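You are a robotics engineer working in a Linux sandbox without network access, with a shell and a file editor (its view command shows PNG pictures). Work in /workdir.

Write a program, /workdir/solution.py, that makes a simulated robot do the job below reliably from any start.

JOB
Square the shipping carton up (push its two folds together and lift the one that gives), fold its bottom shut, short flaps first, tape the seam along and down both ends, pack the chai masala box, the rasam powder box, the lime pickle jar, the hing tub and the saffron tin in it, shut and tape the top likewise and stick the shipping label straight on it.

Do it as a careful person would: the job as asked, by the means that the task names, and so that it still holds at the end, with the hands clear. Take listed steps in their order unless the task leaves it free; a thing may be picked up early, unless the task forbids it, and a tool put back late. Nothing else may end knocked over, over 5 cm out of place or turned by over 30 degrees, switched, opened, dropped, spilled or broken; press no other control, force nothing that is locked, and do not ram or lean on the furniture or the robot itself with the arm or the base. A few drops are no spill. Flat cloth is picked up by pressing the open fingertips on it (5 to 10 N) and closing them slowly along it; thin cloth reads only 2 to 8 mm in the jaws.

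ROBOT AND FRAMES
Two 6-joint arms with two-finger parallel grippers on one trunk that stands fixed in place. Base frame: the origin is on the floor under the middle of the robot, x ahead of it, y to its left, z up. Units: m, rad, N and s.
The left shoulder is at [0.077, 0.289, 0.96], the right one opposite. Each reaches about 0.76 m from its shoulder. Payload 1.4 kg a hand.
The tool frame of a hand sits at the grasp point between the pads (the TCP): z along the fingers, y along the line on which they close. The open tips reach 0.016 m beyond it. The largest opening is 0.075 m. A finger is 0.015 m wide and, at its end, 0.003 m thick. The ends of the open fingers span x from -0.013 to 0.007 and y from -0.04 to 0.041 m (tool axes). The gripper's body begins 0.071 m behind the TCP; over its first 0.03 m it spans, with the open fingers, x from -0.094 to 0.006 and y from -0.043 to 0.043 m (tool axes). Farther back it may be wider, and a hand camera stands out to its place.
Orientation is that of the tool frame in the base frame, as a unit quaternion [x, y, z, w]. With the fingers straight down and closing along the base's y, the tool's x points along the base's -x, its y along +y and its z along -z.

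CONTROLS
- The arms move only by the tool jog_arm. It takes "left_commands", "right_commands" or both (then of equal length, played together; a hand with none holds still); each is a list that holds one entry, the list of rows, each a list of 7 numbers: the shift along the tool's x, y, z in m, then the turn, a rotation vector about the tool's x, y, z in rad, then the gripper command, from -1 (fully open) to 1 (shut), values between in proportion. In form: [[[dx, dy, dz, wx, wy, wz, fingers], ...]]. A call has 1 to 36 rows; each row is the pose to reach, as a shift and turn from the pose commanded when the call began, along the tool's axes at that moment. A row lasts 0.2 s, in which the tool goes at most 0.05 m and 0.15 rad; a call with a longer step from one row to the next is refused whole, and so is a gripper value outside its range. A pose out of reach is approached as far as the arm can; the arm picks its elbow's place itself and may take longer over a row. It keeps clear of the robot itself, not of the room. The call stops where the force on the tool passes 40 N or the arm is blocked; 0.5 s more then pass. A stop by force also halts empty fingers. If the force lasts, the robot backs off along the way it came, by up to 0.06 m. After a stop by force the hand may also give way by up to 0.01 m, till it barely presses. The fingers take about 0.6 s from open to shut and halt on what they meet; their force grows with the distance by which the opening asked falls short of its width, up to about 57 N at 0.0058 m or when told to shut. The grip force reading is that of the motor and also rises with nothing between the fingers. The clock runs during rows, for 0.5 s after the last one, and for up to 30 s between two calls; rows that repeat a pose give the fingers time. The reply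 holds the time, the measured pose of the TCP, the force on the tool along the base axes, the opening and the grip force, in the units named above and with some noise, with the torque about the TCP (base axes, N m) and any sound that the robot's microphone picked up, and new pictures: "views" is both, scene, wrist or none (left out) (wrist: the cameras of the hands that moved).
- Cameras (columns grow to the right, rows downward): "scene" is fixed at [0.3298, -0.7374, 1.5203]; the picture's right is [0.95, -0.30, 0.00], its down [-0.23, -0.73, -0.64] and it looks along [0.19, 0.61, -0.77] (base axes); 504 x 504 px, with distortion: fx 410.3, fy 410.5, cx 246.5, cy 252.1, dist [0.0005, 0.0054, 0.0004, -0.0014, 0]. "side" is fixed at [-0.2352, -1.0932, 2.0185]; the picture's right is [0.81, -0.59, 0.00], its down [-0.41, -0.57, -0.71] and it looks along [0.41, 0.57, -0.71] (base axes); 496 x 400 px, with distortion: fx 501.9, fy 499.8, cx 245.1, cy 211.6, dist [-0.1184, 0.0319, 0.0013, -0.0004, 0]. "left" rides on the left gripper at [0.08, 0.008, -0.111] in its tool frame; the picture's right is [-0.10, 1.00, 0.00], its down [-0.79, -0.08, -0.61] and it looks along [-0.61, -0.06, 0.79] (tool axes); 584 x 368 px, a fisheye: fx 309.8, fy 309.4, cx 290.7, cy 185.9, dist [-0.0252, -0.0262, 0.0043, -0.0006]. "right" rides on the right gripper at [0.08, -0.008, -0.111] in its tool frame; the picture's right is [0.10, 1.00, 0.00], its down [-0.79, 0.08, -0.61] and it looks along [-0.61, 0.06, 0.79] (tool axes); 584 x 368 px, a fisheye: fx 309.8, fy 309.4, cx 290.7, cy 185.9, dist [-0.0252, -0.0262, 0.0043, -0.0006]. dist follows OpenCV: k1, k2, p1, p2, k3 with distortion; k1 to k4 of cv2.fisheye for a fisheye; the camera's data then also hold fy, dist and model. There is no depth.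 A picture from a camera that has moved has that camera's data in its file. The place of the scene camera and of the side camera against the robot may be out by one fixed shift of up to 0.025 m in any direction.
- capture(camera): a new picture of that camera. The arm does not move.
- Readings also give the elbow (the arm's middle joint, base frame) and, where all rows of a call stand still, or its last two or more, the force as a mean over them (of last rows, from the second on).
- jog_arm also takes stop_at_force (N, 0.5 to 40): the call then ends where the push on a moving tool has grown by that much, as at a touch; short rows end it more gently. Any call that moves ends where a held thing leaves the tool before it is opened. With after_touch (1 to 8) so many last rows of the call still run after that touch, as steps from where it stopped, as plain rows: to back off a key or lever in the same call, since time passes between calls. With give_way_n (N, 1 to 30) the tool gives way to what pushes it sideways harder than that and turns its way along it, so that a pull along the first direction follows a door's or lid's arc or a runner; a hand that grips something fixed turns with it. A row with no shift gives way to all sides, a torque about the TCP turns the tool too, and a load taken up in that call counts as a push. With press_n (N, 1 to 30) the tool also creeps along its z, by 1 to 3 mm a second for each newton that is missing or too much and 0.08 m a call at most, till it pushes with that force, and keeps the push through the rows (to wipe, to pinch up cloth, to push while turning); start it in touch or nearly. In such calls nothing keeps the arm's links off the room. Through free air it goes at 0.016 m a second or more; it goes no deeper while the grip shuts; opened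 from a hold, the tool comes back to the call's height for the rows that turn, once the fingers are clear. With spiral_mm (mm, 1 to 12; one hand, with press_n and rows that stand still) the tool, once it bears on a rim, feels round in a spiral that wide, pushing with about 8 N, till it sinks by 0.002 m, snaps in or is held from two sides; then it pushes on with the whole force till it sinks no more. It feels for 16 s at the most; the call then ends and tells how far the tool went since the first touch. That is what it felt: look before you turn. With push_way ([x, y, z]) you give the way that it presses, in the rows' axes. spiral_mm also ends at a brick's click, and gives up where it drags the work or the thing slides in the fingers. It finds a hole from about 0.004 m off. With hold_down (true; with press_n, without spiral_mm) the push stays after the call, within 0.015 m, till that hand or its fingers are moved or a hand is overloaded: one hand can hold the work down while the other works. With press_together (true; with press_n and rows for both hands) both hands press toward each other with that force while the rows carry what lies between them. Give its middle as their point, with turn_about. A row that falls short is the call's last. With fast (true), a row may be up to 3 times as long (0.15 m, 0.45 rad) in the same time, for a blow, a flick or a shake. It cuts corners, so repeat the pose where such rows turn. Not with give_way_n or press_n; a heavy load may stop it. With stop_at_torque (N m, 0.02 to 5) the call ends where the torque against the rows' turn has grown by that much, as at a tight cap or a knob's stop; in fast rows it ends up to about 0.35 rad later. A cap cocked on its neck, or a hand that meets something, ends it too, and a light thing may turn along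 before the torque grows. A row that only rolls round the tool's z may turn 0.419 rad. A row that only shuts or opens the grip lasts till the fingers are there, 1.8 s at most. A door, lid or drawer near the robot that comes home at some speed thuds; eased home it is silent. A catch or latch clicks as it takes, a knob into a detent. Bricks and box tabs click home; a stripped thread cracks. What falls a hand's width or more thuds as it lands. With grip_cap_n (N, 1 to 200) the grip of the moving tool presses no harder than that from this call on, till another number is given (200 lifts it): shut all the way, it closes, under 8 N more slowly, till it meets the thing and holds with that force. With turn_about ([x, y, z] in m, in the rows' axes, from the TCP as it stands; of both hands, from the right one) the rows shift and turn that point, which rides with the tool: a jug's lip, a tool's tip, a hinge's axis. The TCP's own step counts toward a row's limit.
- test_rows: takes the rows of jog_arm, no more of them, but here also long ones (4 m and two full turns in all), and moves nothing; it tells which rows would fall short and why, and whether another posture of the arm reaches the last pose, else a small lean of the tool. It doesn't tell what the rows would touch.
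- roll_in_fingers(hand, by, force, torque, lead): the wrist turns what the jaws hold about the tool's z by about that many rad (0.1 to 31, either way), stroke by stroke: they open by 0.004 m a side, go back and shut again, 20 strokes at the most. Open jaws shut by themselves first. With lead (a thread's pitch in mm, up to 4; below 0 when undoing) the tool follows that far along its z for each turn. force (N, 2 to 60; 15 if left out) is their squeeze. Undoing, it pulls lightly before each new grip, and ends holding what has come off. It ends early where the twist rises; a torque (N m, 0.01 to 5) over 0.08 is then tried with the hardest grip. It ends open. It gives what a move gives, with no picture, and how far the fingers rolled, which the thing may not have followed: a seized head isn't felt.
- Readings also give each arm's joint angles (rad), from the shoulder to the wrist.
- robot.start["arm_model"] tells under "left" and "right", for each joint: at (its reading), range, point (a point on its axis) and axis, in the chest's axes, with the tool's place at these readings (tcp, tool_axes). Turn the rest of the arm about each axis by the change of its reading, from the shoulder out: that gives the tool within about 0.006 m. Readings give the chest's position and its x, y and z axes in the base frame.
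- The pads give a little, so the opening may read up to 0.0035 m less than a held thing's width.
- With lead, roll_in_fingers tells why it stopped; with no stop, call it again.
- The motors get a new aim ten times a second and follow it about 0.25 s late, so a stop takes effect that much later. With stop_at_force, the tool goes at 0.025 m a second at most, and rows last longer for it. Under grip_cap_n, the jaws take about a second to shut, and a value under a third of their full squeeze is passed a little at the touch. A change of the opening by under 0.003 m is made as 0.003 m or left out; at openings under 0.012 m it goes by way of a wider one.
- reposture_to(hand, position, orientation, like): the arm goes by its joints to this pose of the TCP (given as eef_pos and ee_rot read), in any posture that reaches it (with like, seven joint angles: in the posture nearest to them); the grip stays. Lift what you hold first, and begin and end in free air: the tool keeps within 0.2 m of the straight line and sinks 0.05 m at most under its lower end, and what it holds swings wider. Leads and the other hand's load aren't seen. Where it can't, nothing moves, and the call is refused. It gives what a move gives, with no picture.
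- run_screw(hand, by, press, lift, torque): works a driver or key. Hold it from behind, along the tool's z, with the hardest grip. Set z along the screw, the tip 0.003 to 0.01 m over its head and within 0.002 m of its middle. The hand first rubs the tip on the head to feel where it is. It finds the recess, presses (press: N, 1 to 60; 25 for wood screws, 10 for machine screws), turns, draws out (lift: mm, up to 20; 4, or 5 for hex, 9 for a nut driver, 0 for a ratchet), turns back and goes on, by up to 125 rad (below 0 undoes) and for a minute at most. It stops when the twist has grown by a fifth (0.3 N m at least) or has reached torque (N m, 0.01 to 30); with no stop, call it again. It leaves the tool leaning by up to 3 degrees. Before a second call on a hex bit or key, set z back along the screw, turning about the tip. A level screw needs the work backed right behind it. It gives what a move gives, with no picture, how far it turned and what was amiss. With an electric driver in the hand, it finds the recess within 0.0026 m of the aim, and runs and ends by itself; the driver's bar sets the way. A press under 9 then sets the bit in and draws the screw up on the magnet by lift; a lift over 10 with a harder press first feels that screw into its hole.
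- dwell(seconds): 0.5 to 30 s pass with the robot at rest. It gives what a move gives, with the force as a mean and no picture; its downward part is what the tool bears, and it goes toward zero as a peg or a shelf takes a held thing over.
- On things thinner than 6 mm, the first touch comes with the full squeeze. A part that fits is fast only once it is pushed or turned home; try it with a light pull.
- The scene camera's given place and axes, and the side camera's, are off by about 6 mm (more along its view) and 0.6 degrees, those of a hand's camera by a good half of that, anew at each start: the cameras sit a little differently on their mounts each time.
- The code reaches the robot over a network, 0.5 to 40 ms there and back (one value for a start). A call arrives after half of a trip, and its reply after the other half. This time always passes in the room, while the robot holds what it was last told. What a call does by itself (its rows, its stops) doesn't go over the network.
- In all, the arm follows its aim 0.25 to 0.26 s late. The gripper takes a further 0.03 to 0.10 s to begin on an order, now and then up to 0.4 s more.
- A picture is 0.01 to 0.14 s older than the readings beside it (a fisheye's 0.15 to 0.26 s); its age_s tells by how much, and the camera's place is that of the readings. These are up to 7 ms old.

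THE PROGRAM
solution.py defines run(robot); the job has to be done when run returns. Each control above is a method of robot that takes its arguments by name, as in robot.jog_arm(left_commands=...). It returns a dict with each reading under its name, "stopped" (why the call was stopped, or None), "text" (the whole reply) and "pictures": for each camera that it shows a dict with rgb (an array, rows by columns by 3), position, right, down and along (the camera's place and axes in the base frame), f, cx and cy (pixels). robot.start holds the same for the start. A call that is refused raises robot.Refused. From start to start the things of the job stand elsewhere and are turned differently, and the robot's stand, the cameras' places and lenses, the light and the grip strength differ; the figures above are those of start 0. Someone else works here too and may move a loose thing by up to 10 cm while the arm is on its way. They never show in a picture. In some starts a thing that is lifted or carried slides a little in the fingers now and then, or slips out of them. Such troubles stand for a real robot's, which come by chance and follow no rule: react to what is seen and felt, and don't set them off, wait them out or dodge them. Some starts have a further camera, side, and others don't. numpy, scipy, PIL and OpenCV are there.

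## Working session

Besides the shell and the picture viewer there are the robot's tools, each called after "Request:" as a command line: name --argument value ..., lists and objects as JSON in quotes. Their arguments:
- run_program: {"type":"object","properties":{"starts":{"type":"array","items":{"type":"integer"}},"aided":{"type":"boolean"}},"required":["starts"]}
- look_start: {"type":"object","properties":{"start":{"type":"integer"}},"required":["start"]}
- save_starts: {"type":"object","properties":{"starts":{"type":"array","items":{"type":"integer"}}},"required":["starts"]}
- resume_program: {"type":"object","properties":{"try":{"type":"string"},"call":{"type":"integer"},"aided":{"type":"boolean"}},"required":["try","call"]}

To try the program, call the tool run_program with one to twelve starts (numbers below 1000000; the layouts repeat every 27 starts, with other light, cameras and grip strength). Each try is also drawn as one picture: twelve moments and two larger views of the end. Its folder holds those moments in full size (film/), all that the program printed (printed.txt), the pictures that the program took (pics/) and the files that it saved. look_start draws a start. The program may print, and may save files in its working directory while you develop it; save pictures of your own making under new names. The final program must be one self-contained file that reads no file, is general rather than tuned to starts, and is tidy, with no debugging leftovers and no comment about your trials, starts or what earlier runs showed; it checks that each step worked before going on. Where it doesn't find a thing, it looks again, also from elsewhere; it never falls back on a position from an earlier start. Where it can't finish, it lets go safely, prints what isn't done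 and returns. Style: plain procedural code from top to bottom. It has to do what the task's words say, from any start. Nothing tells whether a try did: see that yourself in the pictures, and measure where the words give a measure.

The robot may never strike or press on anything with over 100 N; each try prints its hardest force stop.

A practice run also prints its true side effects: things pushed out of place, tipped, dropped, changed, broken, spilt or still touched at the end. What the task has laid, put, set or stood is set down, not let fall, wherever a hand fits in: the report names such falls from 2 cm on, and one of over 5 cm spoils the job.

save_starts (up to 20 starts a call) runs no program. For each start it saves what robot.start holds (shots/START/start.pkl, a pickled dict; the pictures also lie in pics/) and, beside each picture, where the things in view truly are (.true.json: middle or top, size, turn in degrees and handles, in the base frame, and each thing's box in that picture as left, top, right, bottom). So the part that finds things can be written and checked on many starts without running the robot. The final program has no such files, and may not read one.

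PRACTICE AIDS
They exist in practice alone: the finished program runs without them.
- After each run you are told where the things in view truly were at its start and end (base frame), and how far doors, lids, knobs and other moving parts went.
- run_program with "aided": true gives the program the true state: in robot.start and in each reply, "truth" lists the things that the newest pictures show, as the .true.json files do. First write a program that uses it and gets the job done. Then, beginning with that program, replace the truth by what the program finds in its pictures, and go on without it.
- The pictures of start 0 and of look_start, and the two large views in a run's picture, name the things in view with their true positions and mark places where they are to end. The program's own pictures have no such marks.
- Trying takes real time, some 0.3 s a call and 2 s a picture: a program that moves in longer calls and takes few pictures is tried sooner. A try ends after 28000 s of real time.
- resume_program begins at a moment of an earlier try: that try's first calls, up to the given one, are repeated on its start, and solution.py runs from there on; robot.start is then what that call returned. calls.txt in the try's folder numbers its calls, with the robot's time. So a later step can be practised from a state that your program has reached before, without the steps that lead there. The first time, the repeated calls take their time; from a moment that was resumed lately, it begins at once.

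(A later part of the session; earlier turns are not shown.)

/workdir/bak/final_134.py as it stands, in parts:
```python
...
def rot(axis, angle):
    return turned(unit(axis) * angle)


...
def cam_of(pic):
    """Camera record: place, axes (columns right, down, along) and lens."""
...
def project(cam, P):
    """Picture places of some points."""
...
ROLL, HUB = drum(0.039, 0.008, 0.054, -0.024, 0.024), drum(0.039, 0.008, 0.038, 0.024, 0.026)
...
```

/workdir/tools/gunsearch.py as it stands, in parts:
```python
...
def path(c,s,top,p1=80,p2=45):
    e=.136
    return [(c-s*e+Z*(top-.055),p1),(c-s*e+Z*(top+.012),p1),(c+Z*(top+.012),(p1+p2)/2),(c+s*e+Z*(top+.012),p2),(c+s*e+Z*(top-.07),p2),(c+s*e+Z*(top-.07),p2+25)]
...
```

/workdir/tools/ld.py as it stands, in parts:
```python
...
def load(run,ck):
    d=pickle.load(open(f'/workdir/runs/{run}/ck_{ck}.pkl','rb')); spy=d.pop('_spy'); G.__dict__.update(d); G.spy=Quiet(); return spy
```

View /workdir/v/a.png

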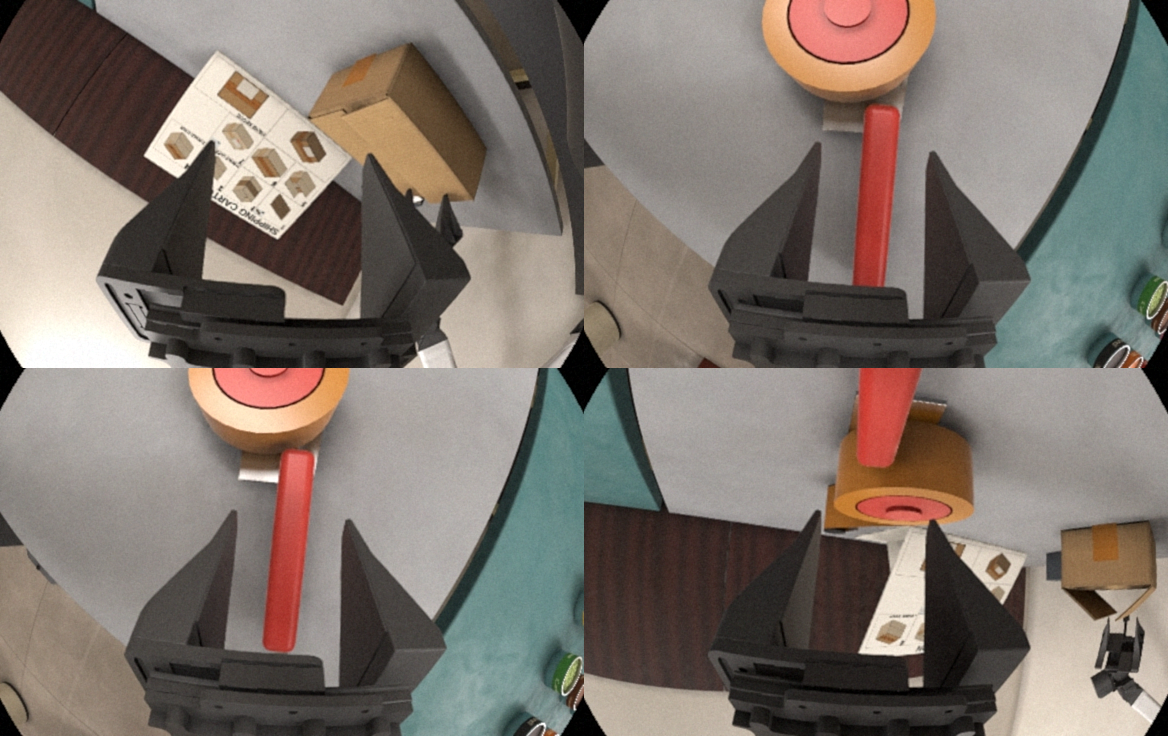

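View /workdir/v/b.png

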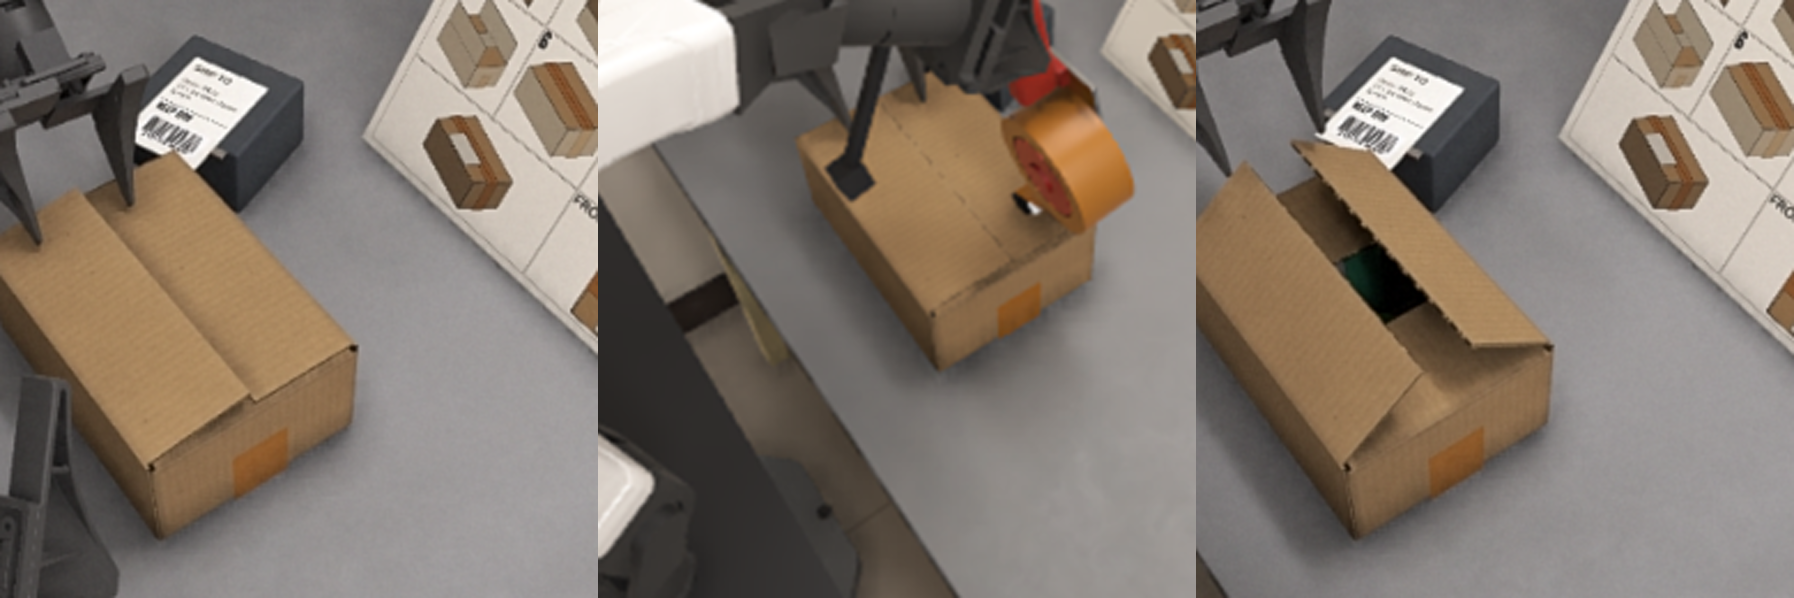

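```bash
cd /workdir; cat src/harness.py | head -150; grep -n "def with_gun" -A45 src/handling.py; grep -n "def fetch_gun" -A70 src/handling.py
```

```text
import pickle, glob, time, os, traceback
def wrap(a,per=360): return (a+per/2)%per-per/2
class Spy:
    """Development harness: wraps the robot, logs to log.txt, keeps the truth apart from the program."""
    def __init__(s,robot,n=0):
        s.robot,s.n,s.T,s.seen,s.t,s.watch,s.fr,s.last=robot,n,{},{},0,False,None,''; s.loud=s.pics=False; s.Refused=robot.Refused; s.f=open('log.txt','a'); s.start=s.take(robot.start); s.k=n
    def take(s,r):
        r=dict(r); t=r.pop('truth',None) or []
        for x in (t.get('things',t) if isinstance(t,dict) else t): s.T[x['name']]=x; s.seen[x['name']]=s.n
        s.t=r.get('t',s.t); return r
    def say(s,*a):
        s.f.write(f'[{s.n} {s.t:.0f}s] '+' '.join(f'{x:.4g}' if isinstance(x,float) else str(x) for x in a)+'\n'); s.f.flush()
    def __getattr__(s,name):
        fn=getattr(s.robot,name)
        def call(**kw):
            if s.pics and name=='jog_arm' and 'views' not in kw: kw['views']='scene'
            r=fn(**kw); s.n+=1
            r=s.take(r)
            known=('stops so far','t:','left_','right_','chest','left joints','right joints')
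            extra=[l for l in r['text'].split('\n') if l.strip() and not l.startswith(known)] if name!='capture' else []
            if extra or r.get('stopped'): s.say('   >>',' | '.join(extra)[:130],*((r['left_force'],r['right_force']) if r.get('stopped') else ()))
            if s.watch and name=='jog_arm':
                st=s.state()
                if st!=s.last or s.loud: s.say('     ~',st,*((r['left_force'],r['right_force']) if s.loud else ()))
                s.last=st
            return r
        return call
    def fresh(s,n,age=6): return s.T.get(n) if s.n-s.seen.get(n,-99)<=age else None
    def state(s,age=0):
        C='shipping carton'; out=[f"{n[16:].replace(' flap','').replace(' bottom','B').replace(' top','T').replace(' wall','W')}={t['now']:.0f}" for n,t in sorted(s.T.items()) if 'now' in t and s.fresh(n,age) and ('wall' in n and 'left' in n and abs(t['now']-90)>2.5 or 'flap' in n and abs(t['now'])>2.5 and abs(t['now']-90)>.6)]
        t=s.fresh(C,age)
        return ' '.join(out)+(f" {t['centre']} yaw {t['yaw']:.0f}"+(f" tilt {t['tilt']}" if t['tilt']!=90 else '') if t else '')
    def true_flat(s):
        b,l=s.T['shipping carton back wall'],s.T['shipping carton left wall']
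        u=unit((V(*l['centre'])-V(*b['centre']))*V(1,1,0)); c=V(*b['centre'])+u*0.085
        return V(c[0],c[1],math.atan2(u[1],u[0])-math.pi/2)
    def framed(s,flat):
        try: s.fr=(s.true_flat(),V(*flat)); s.say('frame off',((s.fr[1]-s.fr[0])[:2]*1e3).round(),round(wrap(math.degrees(s.fr[1][2]-s.fr[0][2])),1))
        except KeyError: s.fr=(np.zeros(3),np.zeros(3))
    def to(s,p,yaw=0):
        tf,fl=s.fr; d=deg(wrap(math.degrees(fl[2]-tf[2])))
        return V(*(fl[:2]+(rot(Z,d)@V(p[0]-tf[0],p[1]-tf[1],0))[:2]),p[2] if len(p)>2 else 0),yaw+math.degrees(d)
    def thing(s,name):
        t=s.fresh({'gun':'red tape gun','label':'shipping label'}.get(name,name),12)
        if not t: return
        p,y=s.to(t['centre'],t['yaw']); x=G.at[name]
        s.say('     err',name,((x[:2]-p[:2])*1e3).round(),'' if name in GOODS and G.goods[name][3] else round(wrap(math.degrees(x[2])-y-(90 if name=='label' else 0),360 if name in('gun','label') else 180)),'tilt',t['tilt'])
    def keep(s,kind,cams,**d):
        pickle.dump(dict(d,cams=[slim(c) for c in cams],cast=G.cast,level=G.level,T={k:v for k,v in s.T.items() if s.fresh(k)},fr=s.fr),open(f'd_{kind}_{s.n:03d}.pkl','wb'))
    def true_box(s):
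        w={k:s.fresh('shipping carton'+k) for k in (' left wall',' right wall','',' back wall')}; P={k:s.to(t['centre'])[0] for k,t in w.items() if t}
        c=(P[' left wall']+P[' right wall'])/2 if ' left wall' in P and ' right wall' in P else (P['']+P[' back wall'])/2 if '' in P and ' back wall' in P else None
        t=w[''] or w[' back wall']
        return c,(wrap(s.to(t['centre'],t['yaw'])[1]+90,180) if t and 'yaw' in t else None)
    def box(s,cams,best,free):
        n=best[0]; c,psi=s.true_box() if s.T else (None,None)
        s.say('   box',n['c'][:2].round(3),round(math.degrees(n['psi'])),*(f"{k}={math.degrees(n[k]) if k=='skew' else n[k]:.0f}" for k in free),f'{best[1]:.2f}/{best[2]:.2f}',
              'err',c is not None and ((n['c']-c)[:2]*1e3).round(),psi is not None and round(math.degrees(n['psi'])-psi),'|',s.state(6).split(' [')[0])
        s.keep('box',cams,best=best,free=free)
    def lying(s,cams,x,pure,cover):
        c,_=s.true_box() if s.T else (None,None)
        s.say('   lying',x[:2].round(3),np.degrees(x[2:]).round(),f'{pure:.2f}/{cover:.2f}','err',c is not None and ((x[:2]-c[:2])*1e3).round(),'|',s.state(6)); s.keep('lying',cams,x=x)
    def flat(s,cams,x,pure,cover):
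        try: t=s.true_flat(); p,y=s.to(t,math.degrees(t[2])); e=(((x-p)[:2]*1e3).round(),round(wrap(math.degrees(x[2])-y)))
        except KeyError: e=''
        s.say('   flat',x[:2].round(3),round(math.degrees(x[2])),f'{pure:.2f}/{cover:.2f}','err',*e)
    def label(s):
        t=s.fresh('shipping label'); c,psi=s.true_box() if s.T else (None,None)
        if t and c is not None:
            p,y=s.to(t['centre'],t['yaw']); s.say('     label vuz',((p-c)@rot(Z,deg(psi))*1e3).round(),'turn',round(wrap(y-psi,90),1),'tilt',t['tilt'])
    def gun(s,tag):
        if not s.T: return
        if not s.fresh('red tape gun',0): snap('scene')
        t=s.fresh('red tape gun',0)
        if not t: return
        p,R=pose('right'); Rg=R@G.grasp[1].T; o=p-Rg@G.grasp[0]; A=rot(Z,G.box.psi)
        s.say('     gun',tag,'true-model vuz',(A.T@(s.to(t['centre'])[0]-o)*1e3).round(),'tilt',t['tilt'],round(math.degrees(math.acos(Rg[2,2]))),'roller',(A.T@(fingertip('right')-G.box.c)*1e3).round())
def slim(cam): return {k:v for k,v in cam.items() if k in('p','R','f','c','k','fish','rgb','name','arms')}
def ckpt(name):
    d={k:v for k,v in G.__dict__.items() if k not in('robot','say','spy')}; d['_spy']={k:getattr(G.spy,k) for k in ('n','T','seen','fr')}
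    pickle.dump(d,open(f'ck_{name}.pkl','wb')); log('== ckpt',name,'call',G.spy.n,time.strftime('%H:%M:%S'),f'cpu {time.process_time():.0f}')
def devrun(robot,last=99,src=None,first=0,watch=(),pics=(),loud=False,ck=None,exp=None):
    spy=Spy(robot); spy.loud=loud
    if src:
        d=pickle.load(open(glob.glob(f'/workdir/runs/{src}/ck_{ck or first}.pkl')[0],'rb')); spy.__dict__.update(d.pop('_spy')); G.refusals=0; G.goods=dict(GOODS); G.__dict__.update(d); G.robot=spy
    else: begin(spy)
    G.say,G.spy=spy.say,spy
    try:
        if exp: spy.watch=bool(watch); exp()
        for i,(name,step) in enumerate(STEPS):
            if first<=i<=last:
                log('==',i,name); spy.watch=i in watch; spy.pics=i in pics; step(); ckpt(i+1)
    except Trouble as e: log('TROUBLE',e)
    except Exception: log('CRASH',traceback.format_exc())
def state(tag,box=None):
    box=box or (G.box.c,G.box.psi); A=rot(Z,box[1]); c,psi=G.spy.true_box()
    log('  ',tag,*(f"{h[0]} at {((fingertip(h)-box[0])@A*1e3).round()} F {(V(*G.r[h+'_force'])@A).round()}" for h in HANDS),'box',c is not None and ((c-box[0])@A*1e3)[:2].round(),psi is not None and round(psi-math.degrees(box[1]),1),G.spy.T['shipping carton']['tilt'])
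360:def with_gun(work):
361-    """Does some work with the gun, and anew when the gun slips out of the hand."""
362-    for _ in range(4):
363-        try:
364-            return work()
365-        except Slipped:
366-            leave('right')
367-    raise Trouble('the tape gun keeps slipping')
368-
369-
370-def move_gun(goal):
371-    """Lays the gun elsewhere; returns where it was.
372-
373-    Where no grasp suits both places, it is laid at a third one first, tipped on an edge if need be."""
374-    def worth(x, grasp):
375-        jaws = grasp[1][:, 1]
376-        square, level = np.abs(jaws[1:]).max(), 1 - abs(gun_frame(x)[1][2] @ jaws)
377-        return min(gun_ease(x, grasp), 0.012) + 0.02 * square + 0.006 * level + 0.002 * (gun_ease(goal, grasp) > 0)
378-
379-    def choose(x):
380-        grasp = max(PLAIN_GRASPS, key=lambda g: min(gun_ease(x, g), gun_ease(goal, g)))
381-        if len(x) > 3 or min(gun_ease(x, grasp), gun_ease(goal, grasp)) < 0:
382-            grasp = max(odd_grasps(), key=lambda g: worth(x, g))
383-        log('   gun way', round(gun_ease(x, grasp), 3), grasp[1][:, 2].round(2), grasp[1][:, 1].round(2))  # dev
384-        if gun_ease(x, grasp) < -0.004:
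385-            raise Trouble('the tape gun lies out of reach')
386-        return grasp
387-
388-    def work():
389-        starts.append(take_gun(choose))
390-        places = [goal] + [V(0.45, -0.56, deg(turn), high, 0, deg(roll)) for high, roll in ((0, 0), (0.02, 30), (0.024, -30)) for turn in (30, -10, 70, -50, 110, -90, 150, -130, 180)]
391-        place = max(places, key=lambda x: min(gun_ease(x, G.grasp), 0.0 if x is goal else -1e-6))
392-        log('   to', place.round(2), round(gun_ease(place, G.grasp), 3))  # dev
393-        lay_gun(place)
394-        return place is goal and abs(G.grasp[1][1, 1]) > 0.999
395-    starts = []
396-    for _ in range(4):
397-        if with_gun(work):
398-            return starts[0]
399-    raise Trouble('the tape gun cannot be brought to its place')
400-
401-
402-def within_reach(x):
403-    """A place for the gun at x, or as little nearer and turned as lets the hand lay it flat there."""
404-    inward = unit(root('right')[:2] - x[:2])
405-    places = [x[:3] + k * V(*inward * 0.005, deg(turn)) for k in range(7) for turn in (-2.5, 2.5)]
409:def fetch_gun():
410-    """Takes the gun as it is held for taping."""
411-    for _ in range(3):
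412-        if take_gun(lambda x: WORK_GRASP if len(x) == 3 and gun_ease(x, WORK_GRASP) > 0 else None) is not None:
413-            return
414-        move_gun(G.rack)
415-    raise Trouble('the tape gun lies out of reach')
```

```bash
cd /workdir; grep -n "ROLLER\|^ROLL\|^HUB\|^HANDLE\|WORK_GRASP" src/*.py | head -20; grep -n "def take_gun" -A62 src/handling.py; grep -n "def carry_gun" -A12 src/handling.py; grep -n "def hold_pose" -A10 src/fold.py; grep -n "def lay_gun" -A40 src/handling.py
```

```text
src/handling.py:6:ROLLER = V(0.1415, -0.0505, 0)
src/handling.py:261:WORK_GRASP = gun_grasp(30, True)
src/handling.py:291:    G.load['right'], G.point['right'] = (0.36, R.T @ (V(0.02, -0.005, 0) - p)), R.T @ (ROLLER - p)
src/handling.py:412:        if take_gun(lambda x: WORK_GRASP if len(x) == 3 and gun_ease(x, WORK_GRASP) > 0 else None) is not None:
src/job.py:20:        return min(gun_ease(x, WORK_GRASP), gun_ease(x, gun_grasp(15, False)), x[1] - G.table[2] - 0.08, G.bench[1] - 0.335 - x[1])
src/seal.py:15:    return spot(box, v, u, z) + R @ (G.grasp[0] - ROLLER), R @ G.grasp[1], 1.0, A @ V(0, along, -down)
src/things.py:189:ROLL, HUB = drum(0.039, 0.008, 0.054, -0.024, 0.024), drum(0.039, 0.008, 0.038, 0.024, 0.026)
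src/things.py:190:HANDLE = cuboid(-0.1535, -0.025, -0.029, -0.009, -0.016, 0.016)
315:def take_gun(choose):
316-    """Takes the gun by the grasp that choose(place) gives; returns where it lay, or None where there is no grasp."""
317-    for attempt in range(6):
318-        x = G.at['gun'] if 'gun' in G.at else find('gun', attempt % 2)
319-        grasp = choose(x)
320-        if grasp is None:
321-            return None
322-        del G.at['gun']
323-        travel({'right': on_gun(x, grasp, 0.07)}, grip=-0.4)
324-        settle('right')
325-        seen = fit_gun([snap(n) for n in ('right', *G.watchers)], [x], 0.03)
326-        if seen is None:
327-            continue
328-        G.at['gun'] = seen; G.spy.thing('gun'); del G.at['gun']  # dev
329-        if span(on_gun(x, grasp), on_gun(seen, grasp), 0.025, 0.25) > 1:
330-            note('gun', seen)
331-        elif grip_gun(seen, grasp):
332-            return seen
333-    raise Trouble('the tape gun could not be picked up')
334-
335-
336-def lay_gun(x):
337-    """Lays the gun down at x."""
338-    def above(up):
339-        p, R = on_gun(x, G.grasp)
340-        return p + Z * up, R
341-    travel({'right': above(0.03)}, pace=0.08)
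342-    settle('right')
343-    go({'right': [above(0.004)]}, step=0.01)
344-    unload('right')
345-    go({'right': [above(0.0)] * 2})
346-    fingers('right', -0.4)
347-    go({'right': [on_gun(x, G.grasp, 0.07)]})
348-    note('gun', x[:3])
349-    G.spy.thing('gun')  # dev
350-
351-
352-def leave(h):
353-    """Ends a hand's push, opens it unless it carries something, and draws it back a little."""
354-    p, R = aim(h)
355-    go({h: [(p, R, G.grip[h] if G.load[h] else min(G.grip[h], -0.4), 0 * Z), (p, R), (p + Z * 0.04 - R[:, 2] * 0.02, R)]}, step=0.012)
356-    if not G.load[h]:
357-        unload(h)
358-
359-
360-def with_gun(work):
361-    """Does some work with the gun, and anew when the gun slips out of the hand."""
362-    for _ in range(4):
363-        try:
364-            return work()
365-        except Slipped:
366-            leave('right')
367-    raise Trouble('the tape gun keeps slipping')
368-
369-
370-def move_gun(goal):
371-    """Lays the gun elsewhere; returns where it was.
372-
373-    Where no grasp suits both places, it is laid at a third one first, tipped on an edge if need be."""
374-    def worth(x, grasp):
375-        jaws = grasp[1][:, 1]
376-        square, level = np.abs(jaws[1:]).max(), 1 - abs(gun_frame(x)[1][2] @ jaws)
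377-        return min(gun_ease(x, grasp), 0.012) + 0.02 * square + 0.006 * level + 0.002 * (gun_ease(goal, grasp) > 0)
288:def carry_gun(grasp):
289-    """Records how the gun sits in the right hand; its roller becomes the hand's working point."""
290-    p, R = G.grasp = grasp
291-    G.load['right'], G.point['right'] = (0.36, R.T @ (V(0.02, -0.005, 0) - p)), R.T @ (ROLLER - p)
292-    G.held['right'] = np.column_stack([(GUN_BALLS[:, :3] - p) @ R, GUN_BALLS[:, 3]])
293-
294-
295-def grip_gun(x, grasp):
296-    """Takes the gun's handle and lifts it; returns whether that worked, else the hand backs off."""
297-    go({'right': [on_gun(x, grasp, back) for back in (0.05, 0)]}, step=0.015)
298-    settle('right')
299-    if lag('right')[2] < 0.008:
300-        fingers('right', 1.0)
115:def hold_pose(box, up, down=0.0, v=0.0):
116-    """The left hand's open fingertips, one on each long flap."""
117-    return (*tip(spot(box, v, 0.085, up), rot(Z, box[1]) @ lean(-90, 54)), -1.0, -Z * down)
118-
119-
120-def leave_flap():
121-    """The left hand lets a long flap go and slides off its end."""
122-    p, R = aim('left')
123-    go({'left': [(p, R, 0.65, 0 * Z), (p, R), (p, R), (p + rot(Z, G.box.psi) @ V(0, 0.06, 0.012), R)]}, step=0.012)
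124-
125-
336:def lay_gun(x):
337-    """Lays the gun down at x."""
338-    def above(up):
339-        p, R = on_gun(x, G.grasp)
340-        return p + Z * up, R
341-    travel({'right': above(0.03)}, pace=0.08)
342-    settle('right')
343-    go({'right': [above(0.004)]}, step=0.01)
344-    unload('right')
345-    go({'right': [above(0.0)] * 2})
346-    fingers('right', -0.4)
347-    go({'right': [on_gun(x, G.grasp, 0.07)]})
348-    note('gun', x[:3])
349-    G.spy.thing('gun')  # dev
350-
351-
352-def leave(h):
353-    """Ends a hand's push, opens it unless it carries something, and draws it back a little."""
354-    p, R = aim(h)
355-    go({h: [(p, R, G.grip[h] if G.load[h] else min(G.grip[h], -0.4), 0 * Z), (p, R), (p + Z * 0.04 - R[:, 2] * 0.02, R)]}, step=0.012)
356-    if not G.load[h]:
357-        unload(h)
358-
359-
360-def with_gun(work):
361-    """Does some work with the gun, and anew when the gun slips out of the hand."""
362-    for _ in range(4):
363-        try:
364-            return work()
365-        except Slipped:
366-            leave('right')
367-    raise Trouble('the tape gun keeps slipping')
368-
369-
370-def move_gun(goal):
371-    """Lays the gun elsewhere; returns where it was.
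372-
373-    Where no grasp suits both places, it is laid at a third one first, tipped on an edge if need be."""
374-    def worth(x, grasp):
375-        jaws = grasp[1][:, 1]
376-        square, level = np.abs(jaws[1:]).max(), 1 - abs(gun_frame(x)[1][2] @ jaws)
```

```bash
cd /workdir; python3 - <<'E'
import cv2, numpy as np, glob, json, sys
sys.path.insert(0,'/workdir/bak')
import final_134 as S
r='/workdir/runs/135_start173/'
cam=S.cam_of(json.load(open(r+'pics/499_scene.json')))
im=cv2.imread(r+'film/10_854s.png'); print(im.shape)
k=5
x0,y0=180,110
big=cv2.resize(im[y0:y0+190,x0:x0+210],None,fx=k,fy=k,interpolation=cv2.INTER_CUBIC)
def dot(p,c):
    u,v=S.project(cam,np.array(p)); cv2.circle(big,(int((u+.5-x0)*k),int((v+.5-y0)*k)),4,c,-1); return u,v
c=np.array([0.424,-0.1185,0.844]); A=S.rot(S.Z,np.radians(-1.5))
for a in (-1,1):
    for b in (-1,1): print(dot(c+A@np.array([a*0.088,b*0.123,0]),(255,0,0)))
box=(c,np.radians(-1.5))
R=A@S.rot(S.X,np.radians(85))@np.column_stack([-S.Y,S.Z,-S.X])
o=c+A@np.array([0.022,-0.085,0.014])
print('roller',dot(o,(0,255,0)))
for e in (-0.025,0.025): dot(o+A@np.array([e,0,0]),(0,255,255))
print(S.ROLLER, S.HUB.mean(0), S.ROLL.mean(0))
for p in S.HUB: dot(o+R@(p-S.ROLLER),(255,255,0))
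cv2.imwrite('v/a.png',big)
E
```

```text
(400, 640, 3)
(np.float64(197.70744059659867), np.float64(329.00395995471723))
(np.float64(125.14390644294978), np.float64(228.08360577129184))
(np.float64(289.0483915471459), np.float64(276.0013715422001))
(np.float64(209.7846690099565), np.float64(187.56046798092342))
roller (np.float64(242.97229729991298), np.float64(274.0404171387433))
[ 0.1415 -0.0505  0.    ] [0.039 0.008 0.025] [0.039 0.008 0.   ]
```

View /workdir/v/a.png

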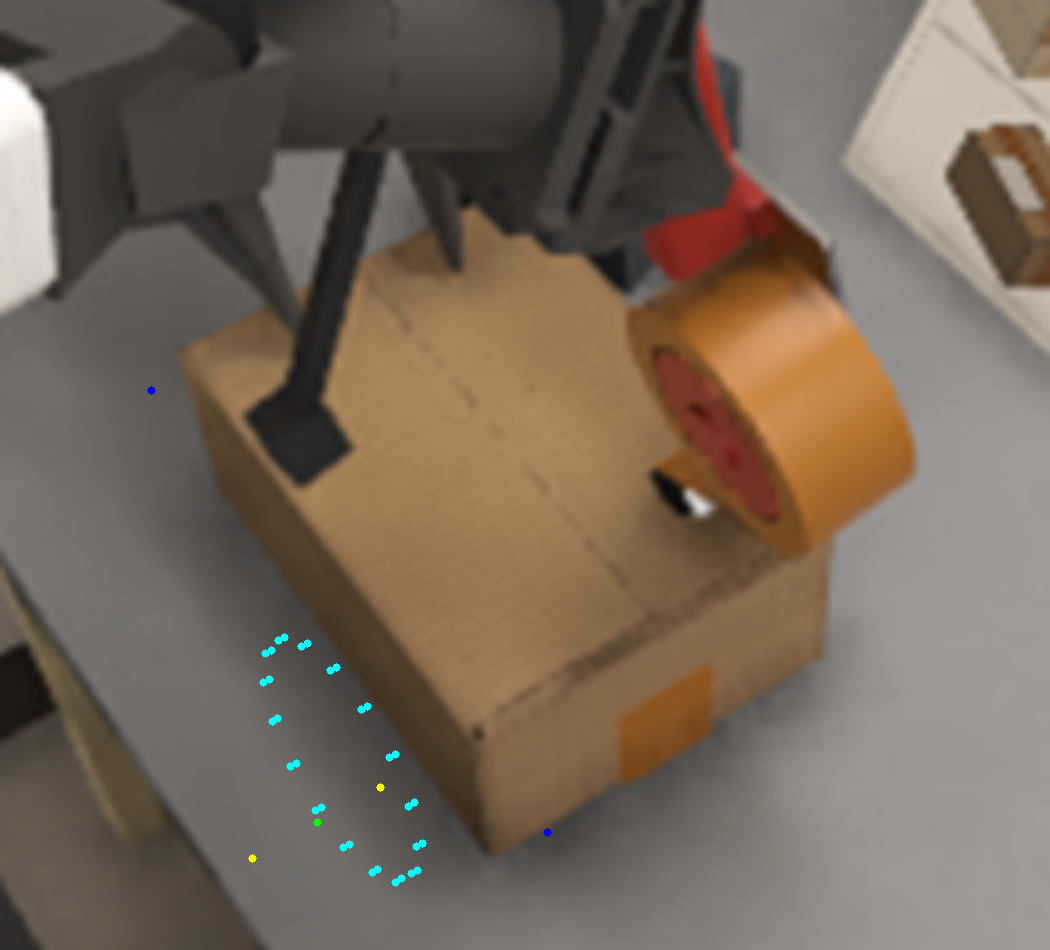

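```bash
cd /workdir; python3 - <<'E'
import cv2, numpy as np, glob, json, sys
sys.path.insert(0,'/workdir/bak')
import final_134 as S
from scipy.optimize import least_squares
r='/workdir/runs/135_start173/'
cam=S.cam_of(json.load(open(r+'pics/499_scene.json')))
im=cv2.imread(r+'film/10_854s.png')
k=5; x0,y0=180,110; s=400/504
big=cv2.resize(im[y0:y0+190,x0:x0+210],None,fx=k,fy=k,interpolation=cv2.INTER_CUBIC)
def px(p,d=np.zeros(3)):
    u,v=S.project(cam,np.array(p)+d); return np.array([((u+.5)*s+120-x0)*k,((v+.5)*s-y0)*k])
c=np.array([0.424,-0.1185,0.844]); A=S.rot(S.Z,np.radians(-1.5))
P=[c+A@np.array(q) for q in ((-.088,-.123,0),(-.088,.123,0),(.088,.123,0),(-.088,-.123,-.103),(.088,-.123,-.103))]
U=np.array([(478,733),(180,352),(470,205),(490,855),(820,655)])
f=least_squares(lambda d:np.concatenate([px(p,d)-u for p,u in zip(P,U)]),np.zeros(3)); d=f.x; print(d,f.fun.round())
def dot(p,col): cv2.circle(big,tuple(px(p,d).astype(int)),4,col,-1)
for p in P: dot(p,(255,0,0))
R=A@S.rot(S.X,np.radians(85))@np.column_stack([-S.Y,S.Z,-S.X])
o=c+A@np.array([0.022,-0.085,0.014])
dot(o,(0,255,0))
for e in (-0.025,0.025): dot(o+A@np.array([e,0,0]),(0,255,255))
for p in S.HUB: dot(o+R@(p-S.ROLLER),(255,255,0))
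cv2.imwrite('v/a.png',big)
# roller's near end if it rests on the top
for z in (0.012,0.02,0.03,0.04):
    g=least_squares(lambda q:px(c+A@np.array([q[0],q[1],z]),d)-(672,492),np.zeros(2)); print('roller near end at z',z,(g.x*1e3).round())
for z in (0.11,0.12,0.13):
    g=least_squares(lambda q:px(c+A@np.array([q[0],q[1],z]),d)-(717,433),np.zeros(2)); print('hub at z',z,(g.x*1e3).round())
print('hub model',((o+R@(S.HUB.mean(0)-S.ROLLER)-c)@A*1e3).round())
E
```

```text
[ 0.00253303  0.02517258 -0.02120538] [-16.   3.   5.  -1.  43. -10. -10.   0. -17.   7.]
roller near end at z 0.012 [ 45. -77.]
roller near end at z 0.02 [ 42. -82.]
roller near end at z 0.03 [ 38. -88.]
roller near end at z 0.04 [ 34. -95.]
hub at z 0.11 [  34. -124.]
hub at z 0.12 [  30. -131.]
hub at z 0.13 [  25. -137.]
hub model [  -3. -134.  121.]
```

View /workdir/v/a.png

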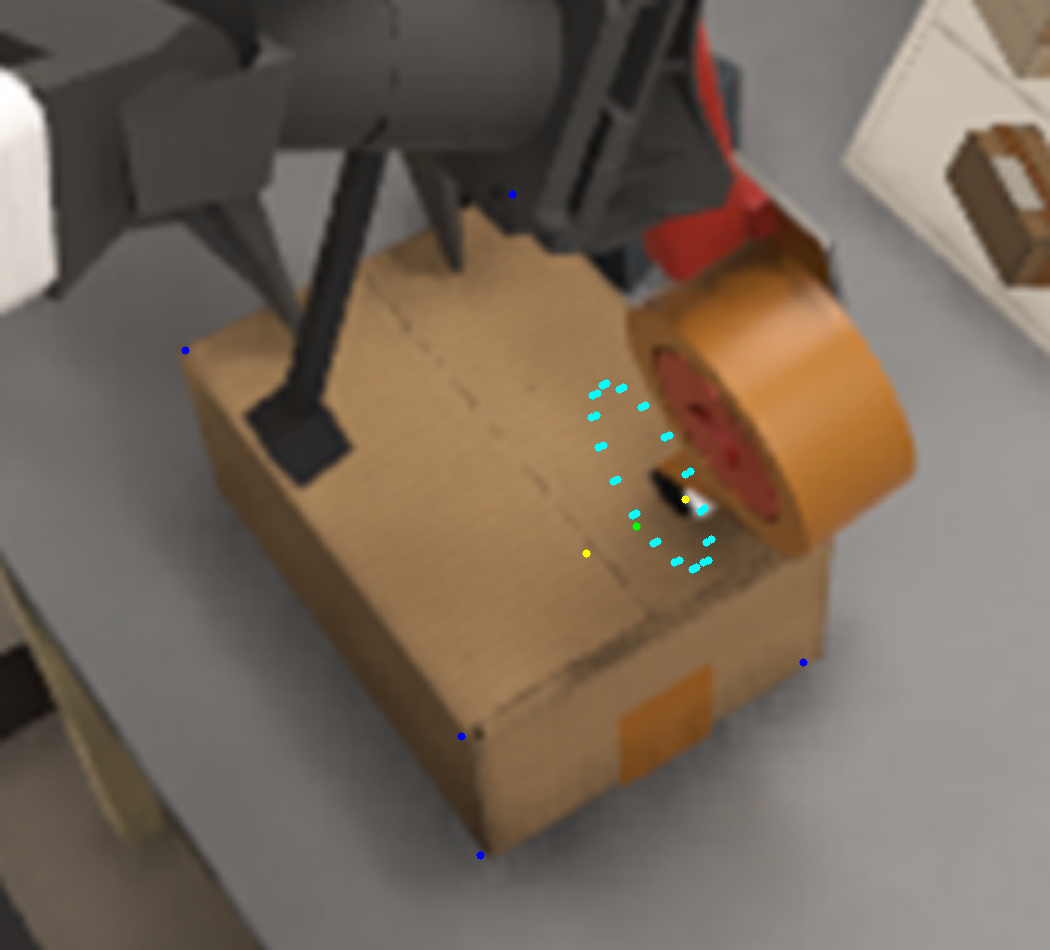

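```bash
cd /workdir; grep -h "gun tack pressed" runs/1[12]*/log.txt runs/131*/log.txt | awk '{print}' | tail -70 | cut -c1-140
```

```text
[242 406s]      gun tack pressed true-model vuz [-8. -0. -5.] tilt 89 91 roller [  2. -77.  18.]
[519 873s]      gun tack pressed true-model vuz [-0. -0. -5.] tilt 92 91 roller [  2. -74.  17.]
[160 310s]      gun tack pressed true-model vuz [-1. -2.  1.] tilt 92 90 roller [ -2. -76.  12.]
[447 791s]      gun tack pressed true-model vuz [-2. -3.  2.] tilt 91 89 roller [ -5. -80.  11.]
[185 336s]      gun tack pressed true-model vuz [-5.  2. -1.] tilt 88 90 roller [ -0. -75.  14.]
[215 384s]      gun tack pressed true-model vuz [-2. -1. -1.] tilt 87 90 roller [  2. -75.  15.]
[492 849s]      gun tack pressed true-model vuz [ 1. -1. -3.] tilt 89 90 roller [  1. -76.  15.]
[255 427s]      gun tack pressed true-model vuz [-1.  0. -2.] tilt 90 90 roller [  1. -78.  15.]
[559 929s]      gun tack pressed true-model vuz [ 0.  1. -3.] tilt 91 90 roller [  0. -75.  15.]
[246 409s]      gun tack pressed true-model vuz [ 3. -2. -1.] tilt 91 90 roller [  2. -76.  15.]
[530 884s]      gun tack pressed true-model vuz [ 2. -2. -4.] tilt 92 91 roller [  2. -75.  17.]
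[267 455s]      gun tack pressed true-model vuz [ 6. -0. -4.] tilt 93 91 roller [  3. -78.  17.]
[600 1000s]      gun tack pressed true-model vuz [-1.  1. -0.] tilt 88 90 roller [ -1. -75.  12.]
[229 383s]      gun tack pressed true-model vuz [ 6. -1. -8.] tilt 95 92 roller [  9. -75.  21.]
[233 391s]      gun tack pressed true-model vuz [ 6. -1. -8.] tilt 95 92 roller [ 17. -74.  21.]
[237 399s]      gun tack pressed true-model vuz [ 6. -2. -8.] tilt 95 92 roller [ -3. -75.  22.]
[534 894s]      gun tack pressed true-model vuz [ 4. -2. -5.] tilt 92 91 roller [  0. -72.  18.]
[208 370s]      gun tack pressed true-model vuz [ 3.  3. -4.] tilt 91 90 roller [  1. -76.  16.]
[485 844s]      gun tack pressed true-model vuz [-1.  2. -3.] tilt 89 90 roller [ -3. -77.  14.]
[196 357s]      gun tack pressed true-model vuz [ 5. -1. -0.] tilt 91 90 roller [ -1. -75.  14.]
[493 854s]      gun tack pressed true-model vuz [-1. -0. -2.] tilt 89 90 roller [ -1. -78.  15.]
[209 371s]      gun tack pressed true-model vuz [-4.  3. -2.] tilt 88 91 roller [  4. -75.  16.]
[480 825s]      gun tack pressed true-model vuz [-0.  1. -6.] tilt 91 91 roller [  2. -75.  17.]
[208 368s]      gun tack pressed true-model vuz [ 0. -1. -2.] tilt 90 90 roller [  2. -73.  16.]
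[494 849s]      gun tack pressed true-model vuz [-8. -1. -2.] tilt 86 90 roller [ -0. -74.  14.]
[499 858s]      gun tack pressed true-model vuz [-9. -1. -1.] tilt 86 90 roller [  8. -74.  14.]
[207 370s]      gun tack pressed true-model vuz [ 1. -0. -6.] tilt 92 91 roller [  6. -75.  19.]
[198 360s]      gun tack pressed true-model vuz [-1.  0. -7.] tilt 92 91 roller [  6. -76.  21.]
[208 364s]      gun tack pressed true-model vuz [ 6.  1. -4.] tilt 94 91 roller [  3. -75.  18.]
[499 854s]      gun tack pressed true-model vuz [ 2.  1. -5.] tilt 92 91 roller [ -0. -76.  17.]
[227 391s]      gun tack pressed true-model vuz [-1. -0. -2.] tilt 90 90 roller [ -0. -74.  15.]
[503 855s]      gun tack pressed true-model vuz [-1. -2. -2.] tilt 90 90 roller [  1. -76.  15.]
[229 390s]      gun tack pressed true-model vuz [ 1.  0. -6.] tilt 92 91 roller [  4. -78.  20.]
[502 850s]      gun tack pressed true-model vuz [  8.   0. -10.] tilt 96 92 roller [  9. -75.  23.]
[506 858s]      gun tack pressed true-model vuz [  8.  -0. -10.] tilt 97 92 roller [ 21. -76.  23.]
[511 867s]      gun tack pressed true-model vuz [  8.   0. -10.] tilt 96 91 roller [ -3. -75.  23.]
[516 878s]      gun tack pressed true-model vuz [  8.   0. -10.] tilt 96 92 roller [ 31. -75.  23.]
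[520 886s]      gun tack pressed true-model vuz [  8.   1. -10.] tilt 96 92 roller [-13. -76.  23.]
[184 341s]      gun tack pressed true-model vuz [ 4.  0. -4.] tilt 92 91 roller [  3. -78.  17.]
[477 832s]      gun tack pressed true-model vuz [  7.  -0. -12.] tilt 94 92 roller [ 10. -71.  24.]
[482 841s]      gun tack pressed true-model vuz [  6.  -1. -11.] tilt 94 92 roller [ 21. -74.  24.]
[487 850s]      gun tack pressed true-model vuz [  5.   0. -12.] tilt 94 92 roller [  1. -73.  24.]
[215 388s]      gun tack pressed true-model vuz [ 1. -2. -2.] tilt 89 90 roller [  3. -76.  16.]
[497 860s]      gun tack pressed true-model vuz [-4. -2. -3.] tilt 87 90 roller [ -0. -76.  16.]
[193 360s]      gun tack pressed true-model vuz [ 2.  1. -1.] tilt 89 90 roller [ -0. -76.  15.]
[484 840s]      gun tack pressed true-model vuz [ 4.  1. -4.] tilt 91 90 roller [  1. -72.  16.]
[192 356s]      gun tack pressed true-model vuz [-5. -0. -0.] tilt 89 90 roller [ -2. -77.  14.]
[525 897s]      gun tack pressed true-model vuz [ 1. -1. -2.] tilt 91 90 roller [ -1. -79.  15.]
[213 369s]      gun tack pressed true-model vuz [ 4.  1. -1.] tilt 93 90 roller [ -1. -76.  14.]
[596 1044s]      gun tack pressed true-model vuz [-0.  0. -2.] tilt 91 90 roller [ -0. -79.  14.]
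[277 488s]      gun tack pressed true-model vuz [ 4. -3. -3.] tilt 89 91 roller [  2. -76.  16.]
[550 976s]      gun tack pressed true-model vuz [  9.  -4. -10.] tilt 94 92 roller [  9. -74.  23.]
[555 985s]      gun tack pressed true-model vuz [  9.  -3. -10.] tilt 93 92 roller [ 20. -75.  23.]
[559 993s]      gun tack pressed true-model vuz [  9.  -4. -10.] tilt 94 92 roller [ -2. -76.  23.]
[167 329s]      gun tack pressed true-model vuz [ 6. -2. -1.] tilt 92 91 roller [  2. -78.  16.]
[426 804s]      gun tack pressed true-model vuz [ 2. -2. -8.] tilt 92 91 roller [  7. -74.  20.]
[183 348s]      gun tack pressed true-model vuz [ 3.  1. -4.] tilt 91 91 roller [  2. -77.  17.]
[439 824s]      gun tack pressed true-model vuz [ 0.  1. -6.] tilt 90 90 roller [  2. -79.  17.]
[204 379s]      gun tack pressed true-model vuz [-11.  -1.  -1.] tilt 86 90 roller [ -0. -73.  15.]
[209 388s]      gun tack pressed true-model vuz [-10.   0.  -1.] tilt 86 90 roller [ 12. -73.  15.]
[458 834s]      gun tack pressed true-model vuz [-1. -0. -7.] tilt 92 91 roller [  5. -71.  19.]
[195 364s]      gun tack pressed true-model vuz [ 3.  1. -5.] tilt 93 91 roller [  5. -73.  19.]
[442 815s]      gun tack pressed true-model vuz [ 3. -0. -5.] tilt 92 91 roller [  3. -76.  17.]
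```

```bash
cd /workdir; sed -n 126,200p src/fold.py; grep -n "def see_box" -A32 src/scene.py; cat src/job.py | tail -75
```

```text
def fold_far():
    """Bends the far flap over the short ones, which it then keeps down, and lets the right hand press it flat."""
    held = box = pinch_flap('left', 'far', 70, 0.09)

    def far(bend, ahead, down):
        return flap_pose(held, 'far', 70, 0.09, bend, ahead, down=down)

    def bar(up, v, down=0.0):
        return bar_pose(box, up, -0.085, v, 54, down)
    go({'left': [far(0, 0, 4), far(5, 6, 6), far(20, 8, 6), far(40, 5, 5)]}, step=0.01, turn=0.08)
    log('   far 40', (lag('left') * 1000).round())  # dev
    go({'right': [bar_pose(box, 0.03, -0.063, -0.022, 42, 0, 5), bar_pose(box, 0.085, -0.075, -0.022, 46, 0, 5)]}, step=0.012)
    G.point['right'] = BAR
    go({'left': [far(55, 2, 4), far(64, 0, 4)], 'right': [bar(0.085, 0), bar(0.07, 0.05)]}, step=0.01, turn=0.08)
    set_box(far=64)
    box = see_box(close=('right',))
    go({'right': [bar(0.055, 0.061)]}, step=0.012)
    settle('right')
    go({'right': [bar(0.035, 0.061, 1), bar(0.028, 0.06, 3)]}, step=0.012)
    leave_flap()
    go({'right': [bar(0.012, 0.057, 5), bar(0.002, 0.056, 7), bar(0.002, 0.056, 10), bar(0.002, 0.056, 13)]}, step=0.008)
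    log('   far shut', (lag('right') * 1000).round())  # dev
    if lag('right')[2] > 0.022:
        raise Trouble('the far flap is not down')
    set_box(far=90)
    see_box('left', close=('right',))


def fold_near():
    """Creases the near flap and sweeps it flat; in the end the left hand holds both long flaps down."""
    box = pinch_flap('left', 'near', 78, 0.09)

    def near(bend, ahead, down):
        return flap_pose(box, 'near', 78, 0.09, bend, ahead, down=down)

    def sweeping(bend, down):
        return hold_pose(box, 0.003 + 0.055 * math.cos(deg(bend)), down, 0.055 * math.sin(deg(bend)) - 0.05)
    go({'left': [near(5, 6, 3), near(20, 8, 4), near(50, 5, 4), near(64, 0, 4), near(40, 0, 0)]}, step=0.01, turn=0.08)
    leave_flap()
    set_box(near=35)
    travel({'left': hold_pose(box, 0.11, 0, -0.042)}, grip=-1.0)
    go({'left': [sweeping(*e) for e in ((10, 0), (30, 0), (45, 1), (60, 2), (75, 3), (90, 4), (90, 8), (90, 12))]}, step=0.01)
    log('   held', (lag('left') * 1000).round())  # dev
    p, R = aim('right')
    go({'right': [(p, R, 1.0, -Z * 5), (p + Z * 0.01, R, 1.0, 0 * Z), (p + Z * 0.08, R)]}, step=0.012)
    unload('right')
    set_box(near=90)
    see_box('right')
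    if lag('left')[2] > 0.008:
        raise Trouble('the long flaps are not down')
    works = [V(max(x, G.table[0] + 0.105), y) for y in np.arange(-0.14, -0.181, -0.01) for x in (0.44, 0.425, 0.41)]
    G.work = max(works, key=lambda place: clear(work_zone(place), 0.005))
    nearer = [V(max(x, G.table[0] + 0.105), y) for y in np.arange(-0.115, -0.176, -0.01) for x in (0.428, 0.412)]
    G.packing = max(nearer, key=lambda place: clear(work_zone(place), 0.008))
    log('   clear', clear(opening(V(*G.bench, 0))[1], 1), clear(work_zone(G.work), 1))  # dev
    G.rack = max((V(x, y, deg(turn)) for y in (-0.61, -0.63, -0.59, -0.65, -0.67) for x in (0.46, 0.43) for turn in (30, 25)), key=rack_ease)
    log('   places', G.bench, G.work, G.packing, G.rack, np.round(G.table, 3))  # dev


def prepare():
    """Calibrates, looks round, and clears the gun and the goods out of the way, also those that would stand behind the carton."""
    G.flat = calibrate()
    G.blocks['carton'] = block((*G.flat[:2], TABLE + 0.007), G.flat[2], (0.272, 0.41, 0.014))
    survey()
    choose_places()
    G.home = move_gun(G.rack)
    clear_away(np.vstack([work_zone(G.work), work_zone(G.packing)]))
    for name in GOODS:
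        if G.at[name][0] > 0.6 and G.at[name][1] < 0.03:
            park(name)


def shut_bottom():
    crease_short()
    fold_short()
    fold_far()
    fold_near()


def shut_top():
    see_box(*HANDS)
    fold_short()
    fold_far()
    fold_near()


def tidy():
    """Puts the gun back where it lay and draws the hands clear."""
    if G.home is not None:
        move_gun(within_reach(G.home))
    travel(LOOKOUT, grip=-1.0)


STEPS = [('clearing the table', prepare),
         ('squaring the carton up', square_up),
         ('standing it up', stand_up),
         ('folding its bottom shut', shut_bottom),
         ('taping the bottom', seal),
         ('turning it over', flip),
         ('packing', pack),
         ('folding its top shut', shut_top),
         ('taping the top', seal),
         ('sticking the label on', stick_label),
         ('putting the tape gun back', tidy)]


def let_go():
    """Ends all pushing, sets down what the hands carry, puts the gun back and draws the hands clear."""
    for step in (lambda: leave('right'), lambda: leave('left'), lambda: G.load['right'] and lay_gun(G.rack), set_aside, tidy):
        try:
            step()
        except Exception as trouble:
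            print(f'While letting go: {trouble}.')


def run(robot):
    begin(robot)
    for i, (name, step) in enumerate(STEPS):
        try:
            step()
        except Exception as trouble:
            print(f'Stopped while {name}: {trouble}. Not done: {", ".join(name for name, _ in STEPS[i:])}.')
            let_go()
            return
    print('The carton is packed, taped and labelled.')
```

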